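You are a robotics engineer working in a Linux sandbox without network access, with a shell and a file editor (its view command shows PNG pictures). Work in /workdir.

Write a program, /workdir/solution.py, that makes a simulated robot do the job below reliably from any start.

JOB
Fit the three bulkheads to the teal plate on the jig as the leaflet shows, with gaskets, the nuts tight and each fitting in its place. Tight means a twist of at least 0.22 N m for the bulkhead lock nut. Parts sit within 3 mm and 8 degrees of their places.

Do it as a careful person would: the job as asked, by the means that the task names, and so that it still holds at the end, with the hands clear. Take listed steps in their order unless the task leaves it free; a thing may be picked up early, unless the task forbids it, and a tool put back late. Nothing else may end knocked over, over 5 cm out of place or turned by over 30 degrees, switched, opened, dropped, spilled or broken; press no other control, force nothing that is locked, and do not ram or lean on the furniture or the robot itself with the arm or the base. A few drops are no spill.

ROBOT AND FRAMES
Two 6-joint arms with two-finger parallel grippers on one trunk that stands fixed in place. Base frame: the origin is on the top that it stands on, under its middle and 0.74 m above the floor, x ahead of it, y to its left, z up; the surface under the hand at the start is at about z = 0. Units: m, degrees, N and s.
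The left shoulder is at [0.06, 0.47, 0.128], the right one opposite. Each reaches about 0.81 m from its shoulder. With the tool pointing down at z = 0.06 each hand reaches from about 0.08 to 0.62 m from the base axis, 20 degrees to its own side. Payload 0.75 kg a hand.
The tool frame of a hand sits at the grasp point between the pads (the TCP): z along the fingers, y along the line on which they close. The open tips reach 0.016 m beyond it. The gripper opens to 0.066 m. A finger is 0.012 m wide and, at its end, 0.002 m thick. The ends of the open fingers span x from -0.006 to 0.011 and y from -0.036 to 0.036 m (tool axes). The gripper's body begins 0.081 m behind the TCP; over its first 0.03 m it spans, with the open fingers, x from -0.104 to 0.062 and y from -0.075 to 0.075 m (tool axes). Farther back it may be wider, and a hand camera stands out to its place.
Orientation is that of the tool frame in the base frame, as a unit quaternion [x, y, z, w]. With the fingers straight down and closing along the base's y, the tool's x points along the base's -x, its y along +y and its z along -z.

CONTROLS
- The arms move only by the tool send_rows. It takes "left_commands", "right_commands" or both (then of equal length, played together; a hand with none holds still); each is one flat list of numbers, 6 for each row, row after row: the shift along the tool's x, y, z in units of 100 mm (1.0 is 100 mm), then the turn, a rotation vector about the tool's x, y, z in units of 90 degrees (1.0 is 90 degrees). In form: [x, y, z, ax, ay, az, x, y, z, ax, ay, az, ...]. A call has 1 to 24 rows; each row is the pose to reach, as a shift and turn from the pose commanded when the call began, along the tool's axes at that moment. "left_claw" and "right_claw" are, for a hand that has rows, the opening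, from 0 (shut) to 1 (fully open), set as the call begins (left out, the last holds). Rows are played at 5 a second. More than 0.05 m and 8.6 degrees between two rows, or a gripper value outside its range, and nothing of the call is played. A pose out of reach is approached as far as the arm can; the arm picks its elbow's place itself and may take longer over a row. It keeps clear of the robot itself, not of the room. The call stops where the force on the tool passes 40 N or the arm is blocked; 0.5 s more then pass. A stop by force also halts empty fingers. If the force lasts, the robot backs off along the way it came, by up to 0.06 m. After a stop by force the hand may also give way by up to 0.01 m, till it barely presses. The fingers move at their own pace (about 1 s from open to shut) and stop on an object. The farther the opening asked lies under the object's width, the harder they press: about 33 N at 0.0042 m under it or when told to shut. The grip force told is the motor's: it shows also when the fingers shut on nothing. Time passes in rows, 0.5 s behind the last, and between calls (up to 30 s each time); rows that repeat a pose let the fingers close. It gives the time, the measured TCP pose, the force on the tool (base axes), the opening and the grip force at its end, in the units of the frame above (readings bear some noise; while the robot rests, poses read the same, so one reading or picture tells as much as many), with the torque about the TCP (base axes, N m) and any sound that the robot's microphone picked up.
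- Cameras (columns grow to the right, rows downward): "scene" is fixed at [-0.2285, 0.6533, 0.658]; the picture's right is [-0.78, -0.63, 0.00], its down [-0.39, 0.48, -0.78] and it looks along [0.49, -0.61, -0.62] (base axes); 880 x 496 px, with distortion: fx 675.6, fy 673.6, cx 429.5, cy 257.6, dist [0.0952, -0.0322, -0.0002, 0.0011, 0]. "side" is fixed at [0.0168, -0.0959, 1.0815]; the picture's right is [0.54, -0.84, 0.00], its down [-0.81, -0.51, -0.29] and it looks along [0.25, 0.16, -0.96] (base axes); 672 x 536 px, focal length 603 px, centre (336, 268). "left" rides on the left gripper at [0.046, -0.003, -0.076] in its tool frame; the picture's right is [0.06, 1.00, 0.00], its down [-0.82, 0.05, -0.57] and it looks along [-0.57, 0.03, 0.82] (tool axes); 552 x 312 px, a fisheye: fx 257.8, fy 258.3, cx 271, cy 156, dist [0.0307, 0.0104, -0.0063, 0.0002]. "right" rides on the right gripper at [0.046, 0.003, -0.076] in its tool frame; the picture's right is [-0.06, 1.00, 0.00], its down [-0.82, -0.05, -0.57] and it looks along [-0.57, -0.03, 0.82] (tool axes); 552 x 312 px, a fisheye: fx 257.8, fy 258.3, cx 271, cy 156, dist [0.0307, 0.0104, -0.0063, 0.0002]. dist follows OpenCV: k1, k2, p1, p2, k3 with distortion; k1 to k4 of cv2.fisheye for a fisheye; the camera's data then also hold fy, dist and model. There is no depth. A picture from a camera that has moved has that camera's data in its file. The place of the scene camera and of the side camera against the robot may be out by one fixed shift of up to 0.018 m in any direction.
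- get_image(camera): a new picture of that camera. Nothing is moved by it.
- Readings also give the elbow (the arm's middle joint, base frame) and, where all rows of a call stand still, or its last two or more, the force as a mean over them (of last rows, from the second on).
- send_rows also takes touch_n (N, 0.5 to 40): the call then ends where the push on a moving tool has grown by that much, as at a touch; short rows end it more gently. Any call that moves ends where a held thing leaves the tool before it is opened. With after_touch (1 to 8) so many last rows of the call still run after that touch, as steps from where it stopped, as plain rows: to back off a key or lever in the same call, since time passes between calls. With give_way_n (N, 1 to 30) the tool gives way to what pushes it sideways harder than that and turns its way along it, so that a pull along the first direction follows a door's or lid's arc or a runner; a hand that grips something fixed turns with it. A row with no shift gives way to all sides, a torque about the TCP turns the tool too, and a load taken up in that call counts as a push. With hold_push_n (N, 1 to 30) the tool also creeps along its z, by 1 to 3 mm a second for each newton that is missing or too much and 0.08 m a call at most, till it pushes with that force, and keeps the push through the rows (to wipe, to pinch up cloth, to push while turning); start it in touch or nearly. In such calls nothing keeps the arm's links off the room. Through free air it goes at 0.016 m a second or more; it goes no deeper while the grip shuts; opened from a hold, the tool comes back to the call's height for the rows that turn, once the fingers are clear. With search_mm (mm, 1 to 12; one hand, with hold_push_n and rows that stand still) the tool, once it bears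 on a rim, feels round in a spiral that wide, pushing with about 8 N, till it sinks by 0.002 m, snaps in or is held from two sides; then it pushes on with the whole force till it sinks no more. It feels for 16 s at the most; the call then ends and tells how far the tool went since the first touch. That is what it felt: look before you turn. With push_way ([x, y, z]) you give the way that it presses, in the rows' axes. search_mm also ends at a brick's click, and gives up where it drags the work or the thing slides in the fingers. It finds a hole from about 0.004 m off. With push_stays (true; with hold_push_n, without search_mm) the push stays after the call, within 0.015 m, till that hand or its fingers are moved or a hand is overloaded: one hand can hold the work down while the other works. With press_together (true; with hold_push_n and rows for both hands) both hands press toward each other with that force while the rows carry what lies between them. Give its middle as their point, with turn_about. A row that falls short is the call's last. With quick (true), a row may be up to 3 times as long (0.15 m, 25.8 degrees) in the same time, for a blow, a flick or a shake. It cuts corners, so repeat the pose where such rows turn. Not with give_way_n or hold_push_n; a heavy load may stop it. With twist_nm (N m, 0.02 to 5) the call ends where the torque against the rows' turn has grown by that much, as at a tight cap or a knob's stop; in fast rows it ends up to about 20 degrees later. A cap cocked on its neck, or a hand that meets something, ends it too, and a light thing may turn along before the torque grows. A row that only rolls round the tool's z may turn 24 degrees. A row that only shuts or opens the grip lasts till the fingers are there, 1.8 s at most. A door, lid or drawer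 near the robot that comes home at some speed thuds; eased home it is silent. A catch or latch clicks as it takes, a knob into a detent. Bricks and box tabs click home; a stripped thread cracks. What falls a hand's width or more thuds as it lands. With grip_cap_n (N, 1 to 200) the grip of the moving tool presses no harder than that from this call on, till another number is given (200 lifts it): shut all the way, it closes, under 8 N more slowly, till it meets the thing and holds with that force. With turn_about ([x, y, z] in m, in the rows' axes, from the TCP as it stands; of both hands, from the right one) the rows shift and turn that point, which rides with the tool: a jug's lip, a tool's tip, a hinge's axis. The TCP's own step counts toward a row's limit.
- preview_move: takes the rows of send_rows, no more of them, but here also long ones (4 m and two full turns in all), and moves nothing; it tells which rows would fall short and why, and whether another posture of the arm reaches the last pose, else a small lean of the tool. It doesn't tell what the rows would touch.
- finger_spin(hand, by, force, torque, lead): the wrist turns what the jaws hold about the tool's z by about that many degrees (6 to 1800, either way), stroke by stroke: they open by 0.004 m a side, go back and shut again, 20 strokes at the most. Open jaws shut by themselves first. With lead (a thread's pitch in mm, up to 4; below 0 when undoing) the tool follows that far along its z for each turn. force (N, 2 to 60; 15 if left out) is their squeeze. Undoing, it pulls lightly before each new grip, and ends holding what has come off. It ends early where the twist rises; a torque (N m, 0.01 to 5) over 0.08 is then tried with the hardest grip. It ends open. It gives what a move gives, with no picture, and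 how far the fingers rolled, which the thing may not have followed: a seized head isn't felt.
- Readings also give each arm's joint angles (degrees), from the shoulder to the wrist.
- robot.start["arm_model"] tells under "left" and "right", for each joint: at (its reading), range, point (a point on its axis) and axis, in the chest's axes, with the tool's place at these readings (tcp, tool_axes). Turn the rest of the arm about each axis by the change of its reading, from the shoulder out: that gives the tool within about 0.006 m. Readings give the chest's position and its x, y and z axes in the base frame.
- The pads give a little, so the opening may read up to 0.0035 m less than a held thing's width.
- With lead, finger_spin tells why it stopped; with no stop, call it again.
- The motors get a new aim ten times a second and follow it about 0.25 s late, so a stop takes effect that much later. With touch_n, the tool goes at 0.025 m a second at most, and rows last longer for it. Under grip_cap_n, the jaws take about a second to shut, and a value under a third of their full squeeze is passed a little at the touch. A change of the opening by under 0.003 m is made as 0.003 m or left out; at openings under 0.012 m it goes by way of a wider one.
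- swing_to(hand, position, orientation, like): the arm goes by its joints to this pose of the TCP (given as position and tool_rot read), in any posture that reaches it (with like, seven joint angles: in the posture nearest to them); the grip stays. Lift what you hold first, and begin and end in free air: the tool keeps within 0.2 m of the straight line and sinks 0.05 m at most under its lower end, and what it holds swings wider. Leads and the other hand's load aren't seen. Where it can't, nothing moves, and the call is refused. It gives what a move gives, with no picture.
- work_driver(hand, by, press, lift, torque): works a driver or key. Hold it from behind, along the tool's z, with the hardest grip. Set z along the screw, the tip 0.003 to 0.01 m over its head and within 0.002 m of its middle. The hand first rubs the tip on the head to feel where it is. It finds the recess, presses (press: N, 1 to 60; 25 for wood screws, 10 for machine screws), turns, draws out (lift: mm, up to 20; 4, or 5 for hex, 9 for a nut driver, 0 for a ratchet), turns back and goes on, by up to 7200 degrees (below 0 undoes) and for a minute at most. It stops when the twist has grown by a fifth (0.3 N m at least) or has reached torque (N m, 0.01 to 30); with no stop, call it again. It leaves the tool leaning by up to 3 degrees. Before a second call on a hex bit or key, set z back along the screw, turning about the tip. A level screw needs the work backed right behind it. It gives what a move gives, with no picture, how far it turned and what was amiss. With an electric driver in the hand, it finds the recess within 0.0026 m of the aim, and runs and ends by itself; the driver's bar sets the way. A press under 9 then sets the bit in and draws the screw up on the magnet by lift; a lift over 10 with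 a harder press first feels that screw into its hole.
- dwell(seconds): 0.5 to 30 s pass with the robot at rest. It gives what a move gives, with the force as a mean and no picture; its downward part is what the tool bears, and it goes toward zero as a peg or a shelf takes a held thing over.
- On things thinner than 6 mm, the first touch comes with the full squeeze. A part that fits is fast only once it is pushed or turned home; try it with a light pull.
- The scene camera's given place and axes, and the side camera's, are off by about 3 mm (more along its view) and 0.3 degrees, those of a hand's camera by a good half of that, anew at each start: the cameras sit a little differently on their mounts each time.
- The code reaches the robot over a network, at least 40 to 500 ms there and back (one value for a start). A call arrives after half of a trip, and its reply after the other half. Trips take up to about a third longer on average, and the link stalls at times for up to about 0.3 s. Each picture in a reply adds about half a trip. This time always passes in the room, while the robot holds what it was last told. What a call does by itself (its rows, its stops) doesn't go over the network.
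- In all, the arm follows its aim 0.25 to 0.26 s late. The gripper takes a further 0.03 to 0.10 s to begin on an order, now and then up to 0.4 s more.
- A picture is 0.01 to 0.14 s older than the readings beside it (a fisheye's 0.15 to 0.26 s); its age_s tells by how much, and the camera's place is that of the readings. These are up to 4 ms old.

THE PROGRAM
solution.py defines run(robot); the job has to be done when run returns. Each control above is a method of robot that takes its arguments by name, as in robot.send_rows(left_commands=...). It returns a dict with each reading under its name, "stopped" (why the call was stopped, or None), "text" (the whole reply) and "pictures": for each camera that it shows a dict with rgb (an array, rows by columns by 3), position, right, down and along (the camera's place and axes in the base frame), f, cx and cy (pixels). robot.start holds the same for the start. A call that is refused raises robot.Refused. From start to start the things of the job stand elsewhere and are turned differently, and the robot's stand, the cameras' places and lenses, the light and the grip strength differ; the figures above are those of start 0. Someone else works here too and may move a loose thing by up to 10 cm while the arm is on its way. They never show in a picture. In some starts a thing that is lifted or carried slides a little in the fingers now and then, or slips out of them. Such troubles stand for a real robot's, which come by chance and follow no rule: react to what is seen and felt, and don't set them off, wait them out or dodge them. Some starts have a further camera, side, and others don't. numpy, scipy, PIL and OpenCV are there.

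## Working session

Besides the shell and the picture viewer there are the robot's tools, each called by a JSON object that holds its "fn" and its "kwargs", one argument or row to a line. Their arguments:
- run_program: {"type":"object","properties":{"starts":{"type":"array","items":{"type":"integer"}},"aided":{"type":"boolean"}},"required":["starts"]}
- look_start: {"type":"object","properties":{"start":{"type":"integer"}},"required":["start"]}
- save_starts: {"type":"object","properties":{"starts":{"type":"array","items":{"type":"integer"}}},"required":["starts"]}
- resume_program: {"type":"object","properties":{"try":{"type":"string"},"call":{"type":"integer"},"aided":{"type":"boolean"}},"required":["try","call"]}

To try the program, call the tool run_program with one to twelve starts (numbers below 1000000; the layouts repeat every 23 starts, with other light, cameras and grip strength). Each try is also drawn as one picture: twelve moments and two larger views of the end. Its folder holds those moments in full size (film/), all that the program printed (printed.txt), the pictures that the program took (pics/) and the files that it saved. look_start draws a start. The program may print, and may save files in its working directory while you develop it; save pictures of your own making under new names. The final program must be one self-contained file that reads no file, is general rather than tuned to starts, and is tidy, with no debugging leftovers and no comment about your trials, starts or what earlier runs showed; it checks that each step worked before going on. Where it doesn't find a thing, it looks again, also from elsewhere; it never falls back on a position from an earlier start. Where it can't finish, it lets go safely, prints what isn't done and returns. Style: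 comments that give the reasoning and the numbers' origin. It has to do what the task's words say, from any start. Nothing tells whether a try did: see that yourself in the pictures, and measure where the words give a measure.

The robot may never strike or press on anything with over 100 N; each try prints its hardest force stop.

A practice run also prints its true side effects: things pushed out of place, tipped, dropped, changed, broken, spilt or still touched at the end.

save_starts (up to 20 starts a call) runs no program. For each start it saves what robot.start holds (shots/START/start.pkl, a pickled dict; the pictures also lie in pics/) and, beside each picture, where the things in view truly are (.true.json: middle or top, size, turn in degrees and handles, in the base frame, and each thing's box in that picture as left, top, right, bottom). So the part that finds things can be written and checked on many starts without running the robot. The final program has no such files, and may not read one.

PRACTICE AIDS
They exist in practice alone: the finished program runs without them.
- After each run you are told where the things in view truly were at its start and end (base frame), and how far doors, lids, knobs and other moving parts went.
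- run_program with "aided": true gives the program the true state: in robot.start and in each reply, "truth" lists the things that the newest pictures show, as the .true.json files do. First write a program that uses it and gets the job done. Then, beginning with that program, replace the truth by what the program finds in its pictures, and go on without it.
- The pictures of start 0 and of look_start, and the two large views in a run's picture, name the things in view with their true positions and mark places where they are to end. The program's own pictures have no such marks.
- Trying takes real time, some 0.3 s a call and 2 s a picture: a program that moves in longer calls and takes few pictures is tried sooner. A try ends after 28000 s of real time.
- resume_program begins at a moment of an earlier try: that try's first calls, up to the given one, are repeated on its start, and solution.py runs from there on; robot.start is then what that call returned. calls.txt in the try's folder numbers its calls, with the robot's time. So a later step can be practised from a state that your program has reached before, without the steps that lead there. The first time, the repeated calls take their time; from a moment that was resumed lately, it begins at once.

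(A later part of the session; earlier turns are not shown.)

```bash
cd /workdir && cat runs/057_start2026/notes.txt | cut -c1-220; cat src/x23.py; ls runs/057_start2026/pics; cat runs/057_start2026/printed.txt | tail -20
```

```text
#45 p-1 plan -90 h62/l0 h75/l0
#49 p0 closely ('valve', np.float64(0.63)) [1.7 -0.4 -0.5]
#51 p1 closely ('valve', np.float64(0.63)) [0.9 1.0 0.8]
#54 p1 gripped valve 27.70 22.30 [-1.4 0.8 -2.3]
#56 p2 hold 0.23 0.79 [-2.4 -1.4 -0.4 0.8 -1.4 1.5]
#59 p3 jig score 0.81 [-0.9 -1.4 -1.1]
#59 p3 hold 0.47 0.72 [0.0 0.0 0.0 0.0 0.0 0.0]
#61 p3 touch 0 [-0.0 -0.6 2.2 0.1 -0.1 -0.2]
#62 p3 touch 0 [-0.0 -0.2 0.8 -0.1 -0.1 -0.2]
#63 p3 touch 5 [-0.1 -0.8 0.7 -0.4 -0.0 -0.1]
#64 p3 set down 0.78
#65 p3 watch before h76/l1 model [105.0 38.6 0.8] [-0.0 -1.6] [[0.11, 0.03, 0.044], 1, -1.0]
#67 p3 watch after  h76/l1 model [105.2 39.2 0.8] [-0.1 -1.8] [[0.109, 0.031, 0.044], 0, -1.0]
#69 p3 watch end    h76/l1 model [106.9 38.5 32.7] [-0.2 -1.9] [[0.109, 0.031, 0.044], 0, -1.0]
#69 p3 plan 180 h120/l0 h30/l0
#71 p4 closely ('valve', np.float64(0.67)) [-1.3 -2.8 1.2]
#73 p5 closely ('valve', np.float64(0.66)) [-0.6 1.3 -1.1]
#76 p5 gripped valve 27.40 22.10 [-0.5 -0.4 -2.0]
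#78 p6 hold 0.14 0.98 [1.6 -0.5 -0.6 0.4 0.0 2.2]
#82 p7 jig score 0.70 [2.1 -0.8 -0.1]
#82 p7 hold 0.57 0.82 [0.0 0.0 0.0 0.0 0.0 0.0]
#84 p7 touch 0 [0.6 -0.6 1.7 0.0 0.0 -0.1]
#85 p7 touch 0 [0.8 -0.3 1.6 -0.0 0.0 -0.2]
#86 p7 set down 1.94
#87 p7 watch before h32/l2 model [105.8 40.3 1.9] [-2.0 -0.1] [[0.101, 0.043, 0.044], 2, -89.0]
#89 p7 watch after  h32/l2 model [105.5 40.2 1.8] [-1.8 -0.1] [[0.103, 0.043, 0.044], 0, -88.0]
#91 p7 watch end    h32/l2 model [104.0 41.2 33.0] [-1.6 -0.2] [[0.103, 0.043, 0.044], 0, -88.0]
#91 p7 plan -90 h30/l0 h120/l0
#93 p8 closely ('valve', np.float64(0.77)) [0.2 0.7 0.2]
#95 p9 closely ('valve', np.float64(0.73)) [-0.2 0.3 1.1]
#98 p9 gripped valve 27.00 21.90 [0.5 -0.4 -1.5]
#100 p10 hold 0.48 0.86 [0.5 -0.8 0.2 0.6 0.2 -0.0]
#102 p11 jig score 0.76 [0.2 -0.7 -0.2]
#102 p11 hold 0.69 0.94 [0.0 0.0 0.0 0.0 0.0 0.0]
#104 p11 touch 0 [1.1 0.6 1.4 -0.0 -0.0 0.0]
#105 p11 touch 0 [0.9 0.6 1.3 -0.0 0.0 0.0]
#106 p11 set down 1.32
#107 p11 watch before h120/l4 model [105.8 39.4 1.3] [0.0 -3.7] [[0.111, 0.031, 0.044], 4, 1.0]
#109 p11 watch after  h120/l4 model [105.8 39.8 1.5] [0.0 -3.8] [[0.111, 0.035, 0.044], 0, 1.0]
#111 p11 watch end    h120/l4 model [107.9 37.0 33.8] [-0.2 -3.9] [[0.111, 0.034, 0.044], 0, 1.0]
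#111 p11 plan -90 h90/l0 h90/l0
#113 p12 closely ('valve', np.float64(0.56)) [0.6 1.7 -0.8]
#115 p13 closely ('valve', np.float64(0.53)) [-0.4 0.6 0.5]
#118 p13 gripped valve 34.60 22.30 [-0.8 0.9 0.8]
Traceback (most recent call last):
  File "solution.py", line 2073, in dev_run
    try: body(job)
         ~~~~^^^^^
  File "solution.py", line 2109, in body
    job.pick(arm,valve,grip)
    ~~~~~~~~^^^^^^^^^^^^^^^^
  File "solution.py", line 1666, in pick
    raise Lost(part)
<run_path>.Lost: lost sight or hold of a valve
WATCH=[False]
def watch(self,what):
    r=self.robot.get_image(camera='scene')
    t=[t for t in r.get('truth',[]) if t['name']=='drain valve']
    if not t:
        r=self.robot.get_image(camera=self.name);t=[t for t in r.get('truth',[]) if t['name']=='drain valve']
    T=self.tool();P=T@self.hold
    note('watch',what,heading_of(T),'model',P[:3,3]*1e3,P[:2,2]/DEG,str([t[0].get(k) for k in('centre','tilt','yaw')]) if t else None)
_set_gap=Arm.set_gap
def set_gap(self,*a,**k):
    if WATCH[0]: watch(self,'before')
    _set_gap(self,*a,**k)
    if WATCH[0]: watch(self,'after ')
Arm.set_gap=set_gap
def body(job):
    r=job.robot.dwell(seconds=0.5)
    for a in job.arms: a.absorb(r,True)
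    S=job.scene
    global VALVE_LEAN
    for k,(handle,lean) in enumerate(((-90,2),(180,2),(-90,4),(-90,5.5))):
        VALVE_LEAN=lean*DEG
        valve=[p for p in S.loose if p.kind=='valve'][0]
        arm=job.arms[1 if k<5 else 0]
        goal=pose([0.105,0.04,0],handle*DEG*Z)
        rate=job.planner.rater(arm,opening(valve),job.planner.obstacles([valve]))
        grip=max(job.planner.pickups(arm,valve,0),key=lambda e:e[0]+rate(goal@e[1]))[1]
        note('plan',handle,heading_of(valve.T@grip),heading_of(goal@grip))
        job.pick(arm,valve,grip)
        WATCH[0]=True
        job.set_down(arm,goal)
        WATCH[0]=False
        watch(arm,'end   ')
def run(robot): dev_run(robot,body)
057_right.json
057_right.png
064_right.json
064_right.png
066_right.json
066_right.png
073_right.json
073_right.png
077_right.json
077_right.png
084_scene.json
084_scene.png
086_scene.json
086_scene.png
088_scene.json
088_scene.png
090_right.json
090_right.png
092_right.json
092_right.png
099_right.json
099_right.png
104_right.json
104_right.png
109_scene.json
109_scene.png
111_scene.json
111_scene.png
113_scene.json
113_scene.png
115_right.json
115_right.png
117_right.json
117_right.png
123_right.json
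123_right.png
126_right.json
126_right.png
131_scene.json
131_scene.png
133_scene.json
133_scene.png
135_scene.json
135_scene.png
137_right.json
137_right.png
139_right.json
139_right.png
Traceback (most recent call last):
  File "solution.py", line 2073, in dev_run
    try: body(job)
         ~~~~^^^^^
  File "solution.py", line 2109, in body
    job.pick(arm,valve,grip)
    ~~~~~~~~^^^^^^^^^^^^^^^^
  File "solution.py", line 1666, in pick
    raise Lost(part)
<run_path>.Lost: lost sight or hold of a valve
```

```bash
cd /workdir && cat src/f_job.py
```

```text
# ---------------------------------------------------------------- the job

# Heights (mm) over the table of each kind's underside: where it first meets its seat, and where it ends.
ENTRY = dict(bulkhead=24, gasket=50, plate=50, nut=50, barb=53, pipe=53, valve=53)
SEATED = dict(bulkhead=18, gasket=26, plate=30, nut=38, barb=32, pipe=32, valve=32)
THREAD, STROKE = 2 * MM, 170 * DEG  # the nut's advance in a turn, and the wrist's turn in one go
NUT_RISE = 6.2 * MM  # a nut drops onto the stub to so high over the plate
VALVE_LEAN = 2 * DEG  # toward its handle, when it is stood on the table
TIGHT = 0.36  # N m as read: the 0.22 asked, 0.05 of the joint's friction, and a margin. The pads roll off at 0.7.
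# The leaflet's steps; stations count from the left, and the jig's x points to the right.
STEPS = ([("bulkhead", k) for k in range(3)] + [("gasket", k) for k in range(3)] + [("plate", 1)]
         + [("nut", k) for k in range(3)] + [("barb", 2), ("pipe", 1), ("valve", 0)])


def heading(T):
    return np.arctan2(-T[0, 1], T[1, 1])


class Job:
    def __init__(self, robot):
        self.robot = robot
        self.arms = [Arm(robot, "left"), Arm(robot, "right")]
        self.scene = Scene(robot, self.arms)
        self.planner = Planner(self.scene)
        self.parked, self.vantages = set(), {}
        self.chances = 0  # how often the held part may still miss its seat before it is gripped afresh
        self.unseen = None  # the arm, part and seat, from when a part is let go there till it has been looked at

    # -- getting about

    def move(self, arm, T, **options):
        """To T on a clear way, with the other arm out of it."""
        for other in self.arms:
            if other is not arm:
                self.park(other)
        self.parked.discard(arm)
        arm.travel(self.planner.way(arm, T), **options)

    def park(self, arm):
        if arm not in self.parked:
            arm.travel(self.planner.way(arm, pointing_down([0.3, 0.5 * arm.side, 0.25], 0)))
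            self.parked.add(arm)

    def let_go(self, arm, part):
        """Opens and draws the fingers back till they are past the part."""
        arm.held = None
        arm.set_gap(max(opening(part), min(arm.gap + 10 * MM, OPEN)), 3)
        arm.go(arm.tool() @ pose(-(part.height - HANDLING[part.kind].tips * MM + 12 * MM) * Z), 0.01)

    # -- looking round

    def vantage_points(self, arm):
        """Poses 0.26 m up, the spots of the table that the arm serves, and which pose shows which."""
        if arm not in self.vantages:
            spots = np.mgrid[-0.05:0.52:0.02, -0.02:0.66:0.02, 0:1].reshape(3, -1).T * [1, arm.side, 1]
            spots = spots[in_reach_zone(spots) & (norm((spots - arm.shoulder)[:, :2]) < 0.6)]
            corners = spots[:, None] + np.array([[25, 25, 0], [-25, -25, 0], [-25, 25, 0], [25, -25, 0], [15, 15, 95], [-15, -15, 95]]) * MM
            poses, shown = [], []
            for x, y, turn in np.mgrid[0.02:0.36:0.08, 0.08:0.6:0.08, -150:91:30].reshape(3, -1).T:
                T = pointing_down([x, y * arm.side, 0.26], turn * arm.side * DEG)
                if arm.reaches(T) and min(np.hypot(x, y), np.hypot(x - 0.06, y - 0.47)) > 0.19 and abs(arm.unchain(T)[5]) < 130 * DEG:
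                    arm.sight.T = T @ arm.mount
                    seen = arm.sight.shows(arm.sight.project(corners.reshape(-1, 3))).reshape(len(spots), -1).all(1)
                    poses.append(T)
                    shown.append(seen & (norm(spots - arm.sight.eye) < 0.45))
            self.vantages[arm] = poses, spots, np.array(shown), np.zeros(len(poses))
        return self.vantages[arm]

    def sweep(self, arm, count, near=None):
        """Pictures that together show the arm's side of the table, or the part of it near a point.

        Poses that were used before count less, so that a second sweep looks from elsewhere."""
        poses, spots, shown, used = self.vantage_points(arm)
        wanted = np.ones(len(spots)) if near is None else np.exp(-(norm((spots - near)[:, :2]) / 0.1) ** 2)
        chosen, views = [], []
        for _ in range(count):
            best = np.argmax(shown @ wanted / (1 + used))
            used[best] += 1
            wanted[shown[best]] *= 0.2
            chosen.append(poses[best])
        while chosen:
            T = chosen.pop(int(np.argmin([abs(arm.angles(T) - arm.q).max() for T in chosen])))
            self.move(arm, T, gap=OPEN)
            views.append(self.scene.photo(arm))
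        return views

    def take_in(self, views):
        scene = self.scene
        for view in views:
            if not scene.jig:
                scene.find_jig(view)
        if not scene.jig:
            return
        for view in views:
            scene.place(view)
            scene.calibrate(view)
        for view in views:
            scene.place(view)
            scene.vote(view)
        if not len(scene.leaflet):
            scene.leaflet = find_leaflet(views)[1]
        scene.notice(views)
        note("seen", str(scene.missing()), len(scene.loose))
        on_ridge = np.array([part.T[:2, 3] for part in scene.loose if part.kind == "gasket" and part.T[2, 3] > 10 * MM and not part.perched])
        if len(on_ridge) > 1:
            along = np.linalg.svd(on_ridge - on_ridge.mean(0))[2][0]
            self.planner.ridge = np.arctan2(along[1], along[0])

    def look_for(self, kinds, near=None):
        """Looks ever wider, and from ever other places, until none of these kinds is missing."""
        for count in ((2, 3) if near is not None else ()) + (9, 9, 9):
            if set(kinds) & set(self.scene.missing()):
                arms = self.arms if count == 9 else [min(self.arms, key=lambda arm: norm(arm.shoulder - near))]
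                self.take_in([view for arm in arms for view in self.sweep(arm, count, None if count == 9 else near)])

    def look_closely(self, arm, part):
        """Learns the part's place exactly, or raises Lost if it is no longer about where it was."""
        scene, view = self.scene, self.scene.photo(arm)
        scene.loose.remove(part)
        found = scene.recognise(view, part)
        note("closely", *[(f.kind, round(f.score, 2)) for f in found], *[(f.T - part.T)[:3, 3] * 1e3 for f in found])
        if not found or found[0].kind != part.kind or found[0].score < 0.7 * part.fair:
            scene.notice([view])
            raise Lost(part)
        part.T = found[0].T
        scene.learn(view, [part])
        scene.loose.append(part.seen_in(view))

    def look_aslant(self, arm, part, turn_from=None):
        """A picture of a part on the jig from 35 degrees off its axis, which shows its height and tilt."""
        rate = self.planner.rater(arm, OPEN, self.planner.obstacles())
        poses = [pointing_down(part.centre(), turn * DEG) @ pose([0.05, 0, -0.065 - part.height / 4]) for turn in range(0, 360, 30)]
        poses += [raised(T, 0.04) for T in poses]
        other_side = [0 if turn_from is None else min(norm(twist_between(turn_from, T)[3:]), 1.5) / 2 for T in poses]
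        ratings = [rate(T) - norm(twist_between(arm.tool(), T)[3:]) / 10 - 2 * T[2, 3] for T in poses]
        self.move(arm, poses[np.argmax(np.add(ratings, other_side))], gap=OPEN)
        view = self.scene.photo(arm)
        self.scene.calibrate(view)
        return view

    # -- taking and putting down

    def pick(self, arm, part, grip):
        """Comes down in two stages with a look before each, shuts, and checks what it has got."""
        def as_planned():
            return norm(twist_between(planned, part.T)[3:]) < 25 * DEG

        scene, handling, by_wall = self.scene, HANDLING[part.kind], part.kind == "gasket"
        back = (part.height - handling.tips * MM if upright(part) else 25 * MM) + 12 * MM
        self.move(arm, part.T @ grip @ pose(-(back + 0.035) * Z), gap=OPEN)
        planned = part.T
        self.look_closely(arm, part)
        if as_planned():
            arm.go(part.T @ grip @ pose(-back * Z), 0.012)
            self.look_closely(arm, part)
        if not as_planned():
            return
        arm.settle(part.T @ grip @ pose(-back * Z), TIPS, 1 * MM, 2.5 * MM)
        if by_wall:  # the inner finger has to be in place before it comes down
            arm.set_gap(opening(part), 2)
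        arm.go(part.T @ grip, 0.008, gap=opening(part))
        arm.settle(part.T @ grip, TIPS, 1 * MM, (0.6 if by_wall else 1.2) * MM)
        arm.set_gap(0, 5, grip_cap_n=200)
        note("gripped", part.kind, arm.gap * 1e3, arm.reply[arm.name + "_finger_force"], (inverse(part.T @ grip) @ arm.tool())[:3, 3] * 1e3)
        scene.loose.remove(part)
        width = FOOT.width if part.kind in FITTINGS and grip[2, 3] < 40 * MM else handling.width
        if not -4 < arm.gap / MM - width < 2:  # the pads give by up to 3.5 mm
            arm.set_gap(max(opening(part), min(arm.gap + 10 * MM, OPEN)), 3)
            arm.go(arm.tool() @ pose(-back * Z), 0.01)
            raise Lost(part)
        arm.held, arm.hold, arm.grip_gap, part.origin = part, inverse(arm.tool()) @ part.T, arm.gap, part.T
        self.chances = 2
        arm.hold[1, 3] -= apply(arm.hold @ grip, TIPS)[1]  # the pads have centred it
        arm.go(raised(arm.tool(), 0.03), 0.01)  # far enough to clear a peg
        scene.in_hand(scene.photo(arm), True)

    def set_down(self, arm, goal):
        """Lowers the held part till it touches the table. Does nothing if it has slid so that a new plan is needed."""
        part, hold = arm.held, arm.hold
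        self.move(arm, raised(goal, 0.025) @ inverse(hold))
        view = self.scene.photo(arm)
        self.scene.calibrate(view)
        self.scene.in_hand(view)
        if norm(twist_between(hold, arm.hold)[3:]) > 6 * DEG:
            return
        # The valve rocks over if it is let go 2 degrees away from its heavy handle, but bears far more toward it.
        arm.touch_down(goal @ pose(turn=VALVE_LEAN * (part.kind == "valve") * Y) @ inverse(arm.hold))
        note("set down", (arm.tool() @ arm.hold - goal)[2, 3] * 1e3)
        part.T, part.perched, part.score = goal, False, 1.0
        self.scene.loose.append(part)
        self.let_go(arm, part)

    def shove(self, part, arm, start, end):
        """Pushes the part along with shut fingers. Where it comes to rest has to be seen."""
        self.move(arm, start @ pose(-0.06 * Z), gap=0)
        arm.go(start, 0.006)
        arm.settle(start, TIPS, 2 * MM)
        arm.go(end, 0.004)
        arm.go(end @ pose(-0.06 * Z), 0.01)
        part.T = end @ inverse(start) @ part.T
        raise Lost(part)

    # -- assembling

    def axis(self, kind, seat):
        """The seat in the base frame, centred on the stubs as they stand within their play."""
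        goal, stubs = self.scene.jig.T @ seat, [part.T[:2, 3] for part in self.scene.built if part.kind == "bulkhead"]
        if kind == "plate":
            goal[:2, 3] = np.mean(stubs, 0)
        elif kind != "bulkhead":
            goal[:2, 3] = min(stubs, key=lambda stub: norm(stub - goal[:2, 3]))
        return goal

    def over(self, arm, seat, height):
        """The tool pose that has the held part's underside so high (mm) over the table, in line with its seat."""
        goal = self.axis(arm.held.kind, seat)
        goal[2, 3] = height * MM
        return goal @ inverse(arm.hold)

    def line_up(self, arm, seat):
        """Brings the held part to 4 mm over where it enters, by pictures that show both it and the jig."""
        scene, part = self.scene, arm.held
        high = self.over(arm, seat, ENTRY[part.kind] + 25)
        if part.kind == "plate":  # it would hide the jig, so the first look is from beside it
            beside, lift = self.planner.beside(arm, high)
            self.move(arm, beside)
            scene.calibrate(scene.photo(arm))
            for above in (lift, 0) if lift else (0,):
                arm.go(raised(self.over(arm, seat, ENTRY[part.kind] + 25), above), 0.02)
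        elif norm(twist_between(arm.tool(), high)[:2]) < 0.01:
            arm.go(high, 0.01)
        else:
            self.move(arm, high)
        for look in range(5):
            view = scene.photo(arm)
            scene.calibrate(view)
            if look == 0:  # lower down, the edges of the seat get mixed up with the part's own
                scene.in_hand(view)
            T = self.over(arm, seat, ENTRY[part.kind] + 4)
            off = twist_between(arm.tool() @ arm.hold, T @ arm.hold)
            note("line up", off / np.repeat([MM, DEG], 3))
            if look and norm(off[:2]) < 0.6 * MM and abs(off[5]) < 0.6 * DEG:
                return
            if look == 0:
                arm.go(T, 0.01)
            arm.settle(T, arm.hold[:3, 3], 0.45 * MM)

    def tip_in(self, arm, seat):
        """Leads a bulkhead's flange into its pocket, which leaves it less than a millimetre.

        Tilted by 10 degrees, one corner dips in 2.5 mm clear of the wall. Drawn as far the other way,
        it nests in the pocket's corner and so centres the flange, which is then levelled."""
        def tilted(out, tilt, draw, depth):
            corner = flange[:3, 3] + 25 * MM * out
            return pose(corner + (draw * out - depth * Z) * MM, tilt * DEG * np.cross(Z, out)) @ pose(-corner) @ level

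        level = self.over(arm, seat, ENTRY["bulkhead"])
        flange, rate = level @ arm.hold, self.planner.rater(arm, opening(arm.held), self.planner.obstacles([self.scene.jig], None))
        out = max((T[:3, 1] for T in turned(flange, 60)), key=lambda out: rate(tilted(out, 10, 0, 5)))
        stages = ((10, -2.5, -4), (10, -2.5, 4.3), (10, 2.5, 5.3), (0, 1, 6.3))
        arm.go(tilted(out, *stages[0]), 0.005)
        arm.settle(tilted(out, *stages[0]), arm.hold[:3, 3], 0.7 * MM, 0.8 * MM)
        arm.follow([arm.angles(tilted(out, *stage)) for a, b in zip(stages, stages[1:]) for stage in np.linspace(a, b, 6)[1:]])
        note("tipped", out @ level[:3, :3], twist_between(flange, arm.tool() @ arm.hold) / np.repeat([MM, DEG], 3))

    def insert(self, arm, seat):
        """Lowers the held part into its seat and tells by the depth whether it went in."""
        kind = arm.held.kind
        if kind == "gasket":  # as low as the inner finger can go, which is to the top of the stub
            T = self.over(arm, seat, ENTRY[kind])
            T = raised(T, 50.5 * MM - apply(T, TIPS)[2])
            arm.go(T, 0.004)
            arm.settle(T, arm.hold[:3, 3], 0.5 * MM, 0.6 * MM)
            return True
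        if kind == "bulkhead":
            self.tip_in(arm, seat)
        # Only lightly, since a part that has missed would be pushed askew in the fingers.
        T = self.over(arm, seat, SEATED[kind] + (NUT_RISE / MM - 1.5) * (kind == "nut"))
        left = arm.press(raised(T, -3 * MM), 0) - 3 * MM
        note("inserted", left * 1e3)
        # What is halfway in needs no search, which would only wrench the bulkheads about.
        slack = (2 if kind in ("bulkhead", "nut") else 10) * MM
        if left > slack:
            left = arm.feel_in(T)
            note("felt", left * 1e3, twist_between(T, arm.tool())[:2] * 1e3, str(arm.reply["stopped"])[30:70])
        if left > slack or norm((arm.tool() - T)[:2, 3]) > 5 * MM:  # still on the rim, or slid off outside it
            return False
        if kind in FITTINGS:  # a firm push takes it home
            arm.press(raised(T, -8 * MM), 15)
            note("firmly", (arm.tool() - T)[2, 3] * 1e3)
        return True

    @staticmethod
    def push_gasket(arm, part, slope):
        """The gasket clings to the stub; a fingertip on either side slides it down. The slope points to its low side."""
        def tips_at(height, aside=0):  # the lowest bit of the slanted fingertips
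            return pointing_down(np.r_[part.T[:2, 3] + aside * MM * unit(slope), height * MM], facing) @ pose(-TIPS - 2 * MM * X)

        facing = heading(arm.tool())
        # From 27 degrees of tilt on, its high side is within the stub's rim, where that finger would miss it.
        # So the finger first rakes it outward and down, along the way that it takes as it swings level.
        stages = ((72, 14, 0.01), (63, 14, 0.005), (54.5, 0, 0.003)) if norm(slope) > np.sin(20 * DEG) else ((62, 0, 0.01),)
        for height, aside, speed in stages:
            arm.go(tips_at(height, aside), speed, gap=33 * MM)
            arm.settle(tips_at(height, aside), TIPS, 0.6 * MM)
        part.felt = arm.press(tips_at(30.8), 25) < 2.5 * MM
        note("pushed", facing / DEG, str(part.felt), (arm.tool() - tips_at(30.8))[2, 3] * 1e3)
        arm.go(tips_at(65), 0.01)

    def screw(self, arm, part):
        """Runs the nut down from where it rests on the thread, stroke by stroke, and tightens it."""
        turned, free, start_rise = 0, True, np.clip(part.T[2, 3] - SEATED["nut"] * MM, 0, NUT_RISE)
        for _ in range(18):
            arm.roll(max(arm.side * arm.q[5] - STROKE / 2, -STROKE), 22 * DEG, 50 * MM)
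            rise = max(start_rise - turned / (2 * np.pi) * THREAD, 0)
            height = (SEATED["nut"] + HANDLING["nut"].tips) * MM + TIPS[2] + rise
            T = pointing_down(np.r_[part.T[:2, 3], height], heading(arm.tool()))
            if not arm.aim_known:  # a hand with an unknown aim may creep up, and lift the bulkhead out of its pocket
                arm.go(raised(arm.tool(), 0.025), 0.01)
                arm.anchor()
                arm.settle(raised(T, 0.02), 0 * Z, 1.5 * MM, 3 * MM)
                arm.go(T, 0.008)
            if arm.settle(T, 0 * Z, 1 * MM, 1 * MM) > 3 * MM:
                continue
            if not free and self.tighten(arm):
                part.felt = True
                arm.set_gap(52 * MM, 3)
                return arm.go(raised(arm.tool(), 0.025), 0.01)
            # A light grip slips at about 0.25 N m, so meeting the plate at speed does no harm.
            start = arm.q[5]
            free = arm.roll(STROKE, (20 if rise > 1.3 * THREAD else 10) * DEG, 0, grip_cap_n=10, twist_nm=0.13)
            free, turned = free and arm.twist() < 0.16, turned + abs(arm.q[5] - start)
            note("stroke", turned / DEG, arm.twist(), arm.gap * 1e3, (arm.tool() - part.T)[:2, 3] * 1e3)
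            if arm.gap < 34 * MM:  # that is the bare stub
                break
        self.let_go(arm, part)

    @staticmethod
    def tighten(arm):
        """With the hardest grip, in steps that let the twist be read. Tells whether it is tight."""
        arm.roll(0, 1, 0, grip_cap_n=200)
        for _ in range(14):
            arm.roll((2 if arm.twist() < 0.2 else 1) * DEG, 1 * DEG)
            note("tighten", arm.twist(), arm.gap * 1e3)
            if arm.twist() > TIGHT:
                return True
        return False

    def inspect(self):
        """Books the part last let go as built if a picture shows it in its seat, else as loose where it is."""
        scene, (arm, part, seat), first = self.scene, self.unseen, None
        if arm.gap < arm.grip_gap + 3 * MM:  # the work on it was cut short
            self.let_go(arm, part)
        part.T, floor, sightings = scene.jig.T @ seat, scene.jig.solids, []
        for _ in range(2):
            scene.loose.append(part)  # so that the hand keeps clear of it
            try:
                view = self.look_aslant(arm, part, first)
            finally:
                scene.loose.remove(part)
            if part.kind == "bulkhead":  # no light gets into the gap round it
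                scene.jig.solids = floor + [Solid("black", 18, 18.1, hexagon(46, seat[0, 3] / MM))]
            found, first = scene.at_seat(view, part.kind, seat), arm.tool()
            off = twist_between(scene.jig.T @ seat, found.T)
            note("placed", part.kind, found.score, off / np.repeat([MM, DEG], 3))
            if found.score > 0.3 and norm(off[:3]) < 3 * MM and norm(off[3:]) < 5 * DEG and part.felt:
                part.seat, part.T, self.unseen = seat, scene.jig.T @ seat, None
                scene.built.append(part)
                return True
            scene.jig.solids = floor
            sightings.append(found)
        self.unseen, found = None, max(sightings, key=Part.worth)
        if found.score < 0.4:
            raise Lost(part)
        scene.loose.append(found)
        return False

    def finish(self, part, seat):
        """Takes up a gasket or nut that is on its stub but not down."""
        at, slope = self.axis(part.kind, seat)[:3, 3], part.T[:2, 2]
        arm = min(self.arms, key=lambda arm: norm(arm.shoulder - at))
        poses = [pointing_down(at + 0.07 * Z, -arm.side * 80 * DEG)]
        if part.kind == "gasket" and norm(slope) > np.sin(6 * DEG):  # one that hangs askew needs a finger on its high side
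            poses = turned(pointing_down(at + 0.07 * Z, np.arctan2(slope[1], slope[0]) + 90 * DEG), 180)
        self.move(arm, min(poses, key=lambda T: abs(arm.unchain(T)[5])), gap=OPEN)
        self.scene.calibrate(self.scene.photo(arm))
        self.scene.loose.remove(part)
        part.T, self.unseen = raised(self.axis(part.kind, seat), part.T[2, 3] - at[2]), (arm, part, seat)
        if part.kind == "nut":
            self.screw(arm, part)
        else:
            self.push_gasket(arm, part, slope)

    def fetch(self, kind, seat):
        """Picks up a loose part of that kind, or works on one that is already on the stub."""
        def off(part):
            return norm((part.T - goal)[:2, 3]) / MM

        scene, goal = self.scene, self.scene.jig.T @ seat
        if not any(part.kind == kind for part in scene.loose):
            self.look_for([kind])
        # Any surplus ones are mistakes, most likely the worst seen.
        needed = COUNT[kind] - sum(part.kind == kind for part in scene.built)
        parts = sorted((part for part in scene.loose if part.kind == kind), key=Part.worth, reverse=True)[:needed]
        # One in the seat's way has to go first, and what lies on the work next; else left parts serve left stations.
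        parts.sort(key=lambda part: (not scene.over_jig(part.centre(), 0), -part.T[1, 3]))
        parts = [part for part in parts if off(part) < 45] or parts
        for part in parts if kind in ("gasket", "nut") else ():
            most, tilt = (8, 50) if kind == "gasket" else (3, 25)  # beyond that it is better taken off again
            if off(part) < most and part.T[2, 2] > np.cos(tilt * DEG):
                return self.finish(part, seat)
        for part in parts:
            plan = self.planner.for_loose(part, goal)
            if plan:
                note("take", kind, plan.arm.name, plan.seats, plan.rating, part.T[:3, 3], heading_of(part.T @ plan.grip), plan.goal[:3, 3], heading_of(plan.goal @ plan.grip))
                try:
                    return self.pick(plan.arm, part, plan.grip)
                except Stopped:
                    self.planner.barred.append(part.T @ plan.grip)
                    raise
        if parts and kind == "gasket" and off(parts[0]) < 12:  # hooked on the stub, with no room for a finger inside
            return self.finish(parts[0], seat)
        # No grip has room, so one is pushed into the open and sought afresh. The plate would sweep too much along.
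        try:
            shove = parts and kind != "plate" and self.planner.for_shove(parts[0])
            note("shove", parts and parts[0].centre(), *((shove[0].name, shove[1][:3, 3], shove[2][:3, 3], heading_of(shove[1])) if shove else ()))
            if shove:
                self.shove(parts[0], *shove)
        finally:
            scene.loose, self.planner.barred = [part for part in scene.loose if part not in parts], []
        raise Trouble(f"found no {kind} that can be taken")

    def deliver(self, arm, seat):
        """Takes the held part to its seat, or else to a place from which it can get there."""
        part, goal = arm.held, self.scene.jig.T @ seat
        plan = self.planner.for_held(arm, goal, self.chances > 0)
        if not plan.seats:
            note("to spot", plan.goal[:3, 3], heading_of(plan.goal @ plan.grip))
            return self.set_down(arm, plan.goal)
        seat = inverse(self.scene.jig.T) @ plan.goal
        self.line_up(arm, seat)
        if not self.insert(arm, seat):
            self.chances -= 1
            return
        arm.held, part.T, self.unseen = None, self.axis(part.kind, seat), (arm, part, seat)
        if part.kind == "nut":
            part.T = raised(part.T, NUT_RISE)
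            self.screw(arm, part)
        else:
            part.felt = part.kind != "gasket"  # that only hangs on the stub, and is looked at before it is pushed
            self.let_go(arm, part)

    def fit_part(self, kind, station):
        """Does whatever the state of things calls for, until a picture has shown the part in its seat."""
        seat = pose([STATIONS[station] * MM, 0, SEATED[kind] * MM], -90 * DEG * Z * (kind == "valve"))  # handle to the robot
        lost, troubles = None, 0
        for _ in range(40):
            holder = next((arm for arm in self.arms if arm.held), None)
            try:
                if lost:
                    lost, near = None, lost.centre()
                    self.look_for([kind], near)
                elif self.unseen:
                    if self.inspect():
                        return
                elif holder:
                    self.deliver(holder, seat)
                else:
                    self.fetch(kind, seat)
            except Lost as trouble:
                lost = trouble.part
                note("LOST", lost.kind, lost.centre())
            except (Trouble, self.robot.Refused) as trouble:
                note("TROUBLE", str(trouble))
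                troubles += 1
                if troubles == 8:
                    raise
        raise Trouble(f"the {kind} could not be fitted")

    def clear_off(self):
        """Puts down what is still held and takes both hands away."""
        for arm in sorted(self.arms, key=lambda arm: arm in self.parked):
            for _ in range(5):
                try:
                    if arm.held:
                        self.set_down(arm, self.planner.for_held(arm, None, False).goal)
                    if not arm.held:
                        self.park(arm)
                        break
                except (Trouble, self.robot.Refused) as trouble:
                    print("While clearing off:", trouble)


def run(robot):
    job = Job(robot)
    try:
        job.look_for(COUNT)
        if not job.scene.jig:
            raise Trouble("the jig is not to be seen")
        for kind, station in STEPS:
            job.fit_part(kind, station)
        print("All parts are fitted.")
    except (Trouble, robot.Refused) as trouble:
        undone = [f"{kind} at station {station + 1}" for kind, station in STEPS[len(job.scene.built):]]
        print(f"Stopped: {trouble}. Not done: {', '.join(undone)}.")
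    job.clear_off()
```

```bash
cd /workdir && tail -12 runs/057_start2026/calls.txt | cut -c1-200; ls runs/057_start2026/ runs/057_start2026/film; python - <<'E'
from PIL import Image
a=[Image.open(f'runs/057_start2026/pics/{n}_right.png') for n in ('137','139','057','115')]
W,H=a[0].size
m=Image.new('RGB',(2*W,2*H))
for i,x in enumerate(a): m.paste(x,((i%2)*W,(i//2)*H))
m.resize((int(2*W*1.4),int(2*H*1.4))).save('v/a.png')
E
grep -n "valve" src/*.py | grep -v "^src/x" | head -20
```

```text
109 178.5 s get_image
110 180.6 s send_rows
111 180.7 s get_image
112 183.8 s send_rows
113 183.9 s get_image
114 186.2 s send_rows
115 186.3 s get_image
116 187.8 s send_rows
117 190.1 s send_rows
118 192.1 s send_rows
119 193.7 s send_rows
120 195.7 s send_rows
runs/057_start2026/:
calls.txt
ck120.pkl
film
film.png
log.pkl
notes.txt
pics
printed.txt
solution.py

runs/057_start2026/film:
00_0s.png
01_20s.png
02_37s.png
03_57s.png
04_77s.png
05_94s.png
06_115s.png
07_126s.png
08_148s.png
09_160s.png
10_179s.png
11_196s.png
src/b_shapes.py:5:# Typical colours, for a table of (185, 183, 175). "shade" is the inside of the valve or of a nut.
src/b_shapes.py:77:        # The inner walls of the valve and of the jig's pockets lie in deep shade.
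src/b_shapes.py:115:# lie along x, and the valve's handle is at +x. Deep bores are left out: they are as dark as their rims.
src/b_shapes.py:127:    valve=turned_part("white", [(20.4, 26), (28, 44.5), (36, 64), (32, 66)])
src/b_shapes.py:143:        self.score, self.fair, self.distance = 0.0, 0.45 if kind == "valve" else 0.6, FAR
src/d_scene.py:5:COUNT = dict(bulkhead=3, gasket=3, plate=1, nut=3, barb=1, pipe=1, valve=1)
src/d_scene.py:6:FITTINGS = ("valve", "pipe", "barb")  # from left to right, as the leaflet shows them from above
src/d_scene.py:10:         WARM: dict(gasket=(200, 1600), valve=(25, 900)), ("white",): dict(valve=(150, 4000)),
src/d_scene.py:18:HEADINGS = dict(bulkhead=(0, 20, 40), plate=range(0, 180, 6), valve=range(0, 360, 30))
src/d_scene.py:20:# the shapes: two rims touch the table, or the valve's handle does, alone or with the body or the foot.
src/d_scene.py:21:TOPPLED = dict(pipe=((86.6, 0),), barb=((90, 0), (80, 0), (101, 0)), valve=((90, 67), (90, -67), (90, 0), (54, 0)),
src/d_scene.py:110:    """For a valve at T, how many points along its handle show red. Others count little against it: they may be in shade."""
src/d_scene.py:112:    in_sight = cast([Part("valve", T)], view.eye, unit(points - view.eye))[1] == COLOUR["red"]
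src/d_scene.py:273:        """A standing valve's body fits the picture at any heading, so its handle is sought all round."""
src/d_scene.py:274:        if part.kind == "valve" and upright(part):
src/d_scene.py:278:            other = Part("valve", part.T @ pose(turn=turn * Z), part.perched)
src/e_plan.py:11:                barb=Handling(50, 17.7, 15, (0,)), pipe=Handling(76, 28.5, 15, (0,)), valve=Handling(69, 29, 360, (0,)))
src/e_plan.py:65:    elif part.kind == "valve" and upright(part):  # the fingers keep off the handle
src/f_job.py:6:ENTRY = dict(bulkhead=24, gasket=50, plate=50, nut=50, barb=53, pipe=53, valve=53)
src/f_job.py:7:SEATED = dict(bulkhead=18, gasket=26, plate=30, nut=38, barb=32, pipe=32, valve=32)
```

View /workdir/v/a.png

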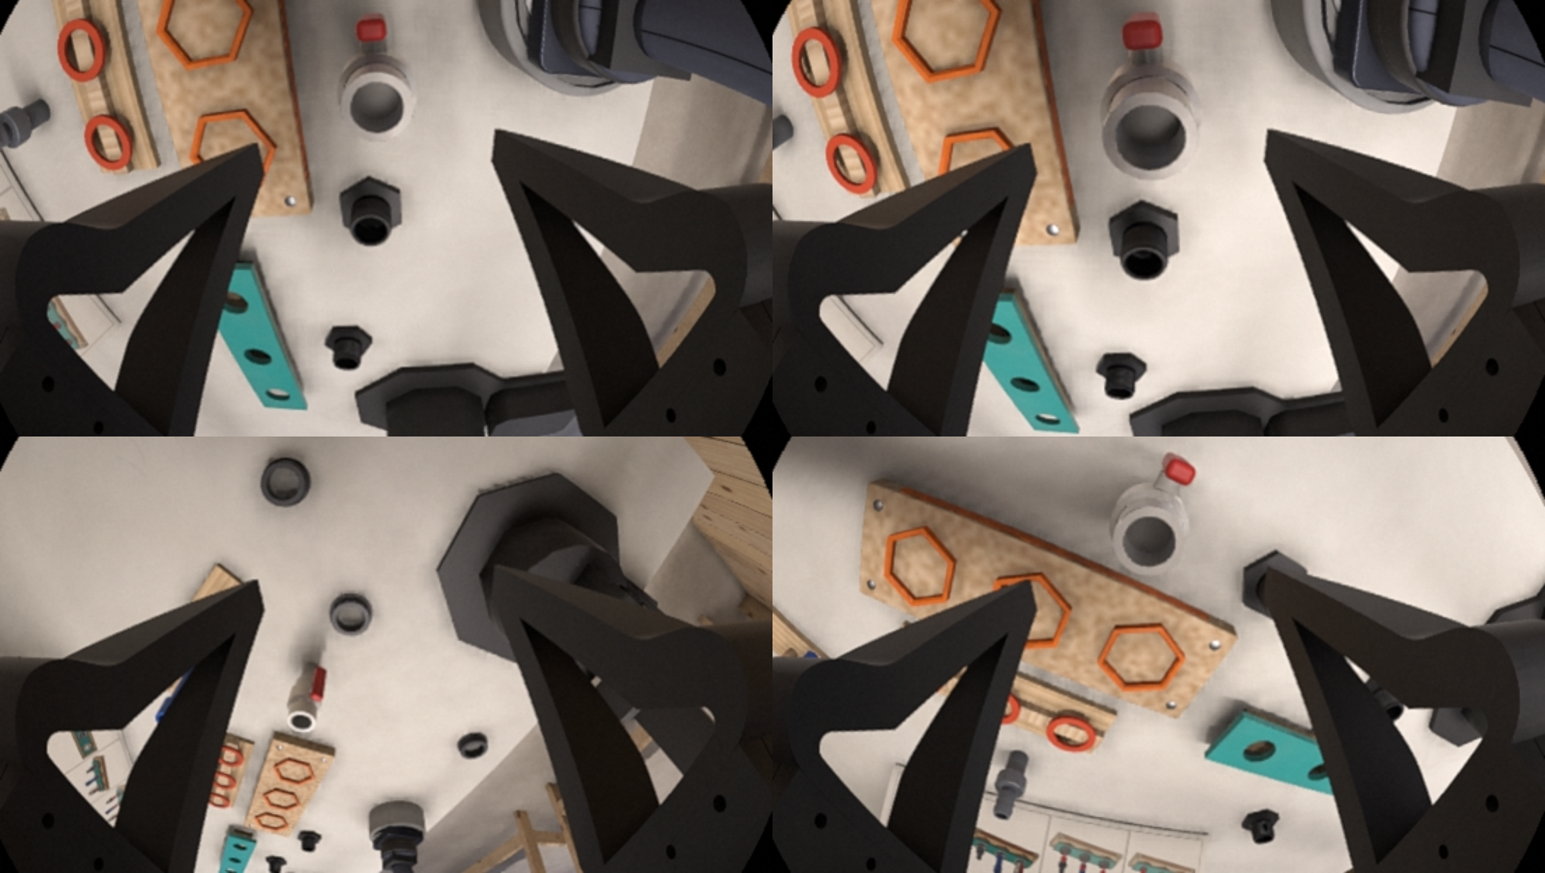

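```bash
cd /workdir && sed -n 1,80p src/e_plan.py; sed -n 112,135p src/b_shapes.py; grep -h "gripped valve" runs/05[0-7]*/notes.txt 2>/dev/null | awk '{print $5}' | sort -n | tr '\n' ' '
```

```text
# ---------------------------------------------------------------- how to take and carry things

# How a kind is held: the height of the fingertips over its underside and its width there (mm),
# the turns (degrees) that look the same in its seat, and how far the hand may lean there.
# Nuts are spun and fittings pushed along the fingers, so for them it may not lean.
Handling = namedtuple("Handling", "tips width symmetry leans")
HANDLING = dict(bulkhead=Handling(13, 27.7, 60, (0, 15, 30)), gasket=Handling(0.5, 7.5, 15, (0, 15, 30)),
                plate=Handling(0, 58, 180, (0, 15, 30, 40)), nut=Handling(6.5, 40, 15, (0,)),
                barb=Handling(50, 17.7, 15, (0,)), pipe=Handling(76, 28.5, 15, (0,)), valve=Handling(69, 29, 360, (0,)))
FOOT = Handling(15, 20, 15, ())  # a toppled fitting may also be moved by its foot
Plan = namedtuple("Plan", "rating arm grip goal seats")  # the tool in the part's frame, and the part at its goal
WALL = 18 * MM  # from a gasket's middle to the middle of its wall
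RAISING = (55, -45, 65, -55, 75)  # leans for standing a part up: the rest of the right angle is the lean of the pick
ROOMY = 12 * MM  # more clearance than this is not worth having


def column(x, y, radius, top):
    """Points on the lid of an upright cylinder."""
    grid = np.mgrid[-radius:radius:0.008, -radius:radius:0.008].reshape(2, -1).T
    return np.insert(grid[norm(grid) < radius] + [x, y], 2, top, 1)


# The trunk's foot and pole, and the arms' feet and waists, as the pictures show them.
ROBOT = np.vstack([column(0, 0, 0.057, 0.04), column(0, 0, 0.04, 0.1), column(-0.02, 0, 0.03, 0.15)]
                  + [column(0.06, y, radius, top) for y in (0.47, -0.47) for radius, top in ((0.1, 0.02), (0.06, 0.15))])


def hand_boxes(gap):
    """Boxes (tool frame; least and greatest x, |y| and z) round the fingers, rail, mount and camera."""
    pad = gap / 2 / MM
    fingers = [[[-1 - 0.34 * up, pad, -200], [10 + 0.21 * up, pad + 2 + 0.4 * up, 16 - low]]
               for low, up in ((0, 10), (10, 22), (22, 40), (40, 62))]
    return np.array(fingers + [[[-35, 0, -200], [35, 75, -48]], [[-104, 0, -200], [0, 32, -81]], [[0, 0, -200], [62, 24, -60]]]) * MM


def clearance(T, boxes, obstacles):
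    """How near the boxes come to an obstacle with the tool at T."""
    near = apply(inverse(T), obstacles[norm(obstacles - apply(T, -0.05 * Z)) < 0.19])
    near[:, 1] = abs(near[:, 1])
    return min(norm(np.maximum(np.maximum(low - near, near - high), 0)).min(initial=1) for low, high in boxes)


def off_the_waist(arm, T):
    """The robot keeps a bar across the fingers about 0.148 m from its waist's axis; so preview_move tells."""
    bar = apply(T, np.linspace([0, -23, -43], [0, 23, -43], 5) * MM) - arm.shoulder * [1, 1, 0] - 41 * MM * Z
    return norm(np.maximum(bar, [-FAR, -FAR, 0])).min() - 0.148


def lying(part):
    """Whether it has to be stood up. A gasket is taken the same way however it leans."""
    return not upright(part) and part.kind != "gasket"


def opening(part):
    """11 mm to spare on either side, or half of that where a finger goes inside a gasket."""
    return min(OPEN, (HANDLING[part.kind].width + (11 if part.kind == "gasket" else 22)) * MM)


def grips(part, lean):
    """Tool poses in the part's frame that hold it with the fingers leaning so far from its axis."""
    if part.kind == "plate":
        spins = (0, 180)
    elif part.kind == "valve" and upright(part):  # the fingers keep off the handle
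        spins = [side + spin for side in (0, 180) for spin in (0, -15, 15, -30, 30)]
    else:
        spins = range(0, 360, 15)
    # A gasket goes oval between the fingers, so it is taken by its wall, with one finger inside.
    # A nut has to be on the axis that the wrist spins about.
    shifts, heights = dict(gasket=(WALL * Y, -WALL * Y), nut=(TIPS * X,)).get(part.kind, (0,)), [HANDLING[part.kind].tips]
    if lying(part):  # the fingers cross its axis, nearer to its end, and have to get well past it
        shifts, heights = (6 * MM * Z,), [min(heights[0] + 11, part.height / MM - 6)]
        heights += [FOOT.tips] * (part.kind in FITTINGS and abs(lean) >= 90)
    return [pointing_down(height * MM * Z, spin * DEG, lean * DEG) @ pose(shift - TIPS)
            for spin in spins for shift in shifts for height in heights]


def turned(T, step):
    return [T @ pose(turn=turn * DEG * Z) for turn in range(0, 360, step)]


# Measured from close pictures. Each origin is in the middle of the underside; the long things
# lie along x, and the valve's handle is at +x. Deep bores are left out: they are as dark as their rims.
PITCH = 85
STATIONS = (-PITCH, 0, PITCH)
SHAPES = dict(
    jig=[Solid("wood", 0, 18, box(280, 88.7))]
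    + [Solid("orange", 18, 24, hexagon(54, x), hexagon(46, x)) for x in STATIONS],
    bulkhead=[Solid("black", 0, 8.5, hexagon(44.2)), Solid("black", 8.5, 32, Circle(27.5))],
    gasket=turned_part("red", [(44, 4)], Circle(30)),
    plate=[Solid("teal", 0, 8, box(250, 58), *[Circle(31, x) for x in STATIONS])],
    nut=turned_part("black", [(45.6, 3), (41, 15)]) + [Solid("shade", z, z + 0.1, Circle(30.5)) for z in (-0.1, 15)],
    barb=turned_part("grey", [(20.4, 29), (30, 43), (18, 67), (16, 73)]) + [Solid("bore", 73, 73.1, Circle(11.8))],
    pipe=turned_part("blue", [(20.4, 71), (28.5, 95)]),
    valve=turned_part("white", [(20.4, 26), (28, 44.5), (36, 64), (32, 66)])
    + [Solid("shade", 66, 66.5, Circle(21.3)), Solid("white", 66, 88, Circle(28.5), Circle(21.3)),
       Solid("white", 47, 57, box(9, 9.5, 21.5)), Solid("red", 31, 78, box(8, 10.4, 29.7))])


class Part:
    def __init__(self, kind, T, perched=False):
        self.kind, self.T, self.solids = kind, T, SHAPES[kind]
        self.perched = perched  # it lies on something whose height and slope are not known
27.00 27.00 27.00 27.00 27.40 27.40 27.40 27.40 27.40 27.40 27.40 27.40 27.40 27.70 27.70 27.70 28.10 34.60 
```

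```bash
cd /workdir && python fin.py && cp solution.py final_v4.py && diff final_v3.py final_v4.py; wc solution.py
```

```text
unused arg uprights eye
undefined set() lines 1979 longest 141
287,288c287
<         The shoulder alone does that. The other joints would move on after the touch and tilt the load
<         on its foot, and from a tilt of 2 degrees the valve may rock over as it is let go."""
---
>         The shoulder alone does that: the other joints would move on after the touch and tilt the load on its foot."""
1463a1463,1473
>     def beside(self, arm, T):
>         """T shifted 60 mm across the jig and lifted till the held plate is 15 mm over all that stands there, and that lift."""
>         sides = []
>         for side in (0.06, -0.06):
>             shifted = pose(side * self.scene.jig.T[:3, 1]) @ T
>             near = apply(inverse(shifted @ arm.hold), self.obstacles())
>             under = (abs(near[:, :2]) < np.array([145, 50]) * MM).all(1)  # the plate, and 20 mm round it
>             lift = (near[under, 2] + 15 * MM).max(initial=0)
>             sides.append((raised(shifted, lift), lift))
>         return max(sides, key=lambda entry: (arm.reaches(entry[0]), -entry[1]))
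> 
1488a1499
> VALVE_LEAN = 2 * DEG  # toward its handle, when it is stood on the table
1663c1674,1675
<         arm.touch_down(goal @ inverse(arm.hold))
---
>         # The valve rocks over if it is let go 2 degrees away from its heavy handle, but bears far more toward it.
>         arm.touch_down(goal @ pose(turn=VALVE_LEAN * (part.kind == "valve") * Y) @ inverse(arm.hold))
1700,1701c1712,1713
<             beside = [pose(side * scene.jig.T[:3, 1]) @ high for side in (0.06, -0.06)]
<             self.move(arm, max(beside, key=arm.reaches))
---
>             beside, lift = self.planner.beside(arm, high)
>             self.move(arm, beside)
1703c1715,1716
<             arm.go(self.over(arm, seat, ENTRY[part.kind] + 25), 0.02)
---
>             for above in (lift, 0) if lift else (0,):
>                 arm.go(raised(self.over(arm, seat, ENTRY[part.kind] + 25), above), 0.02)
  1979  14210 107314 solution.py
```

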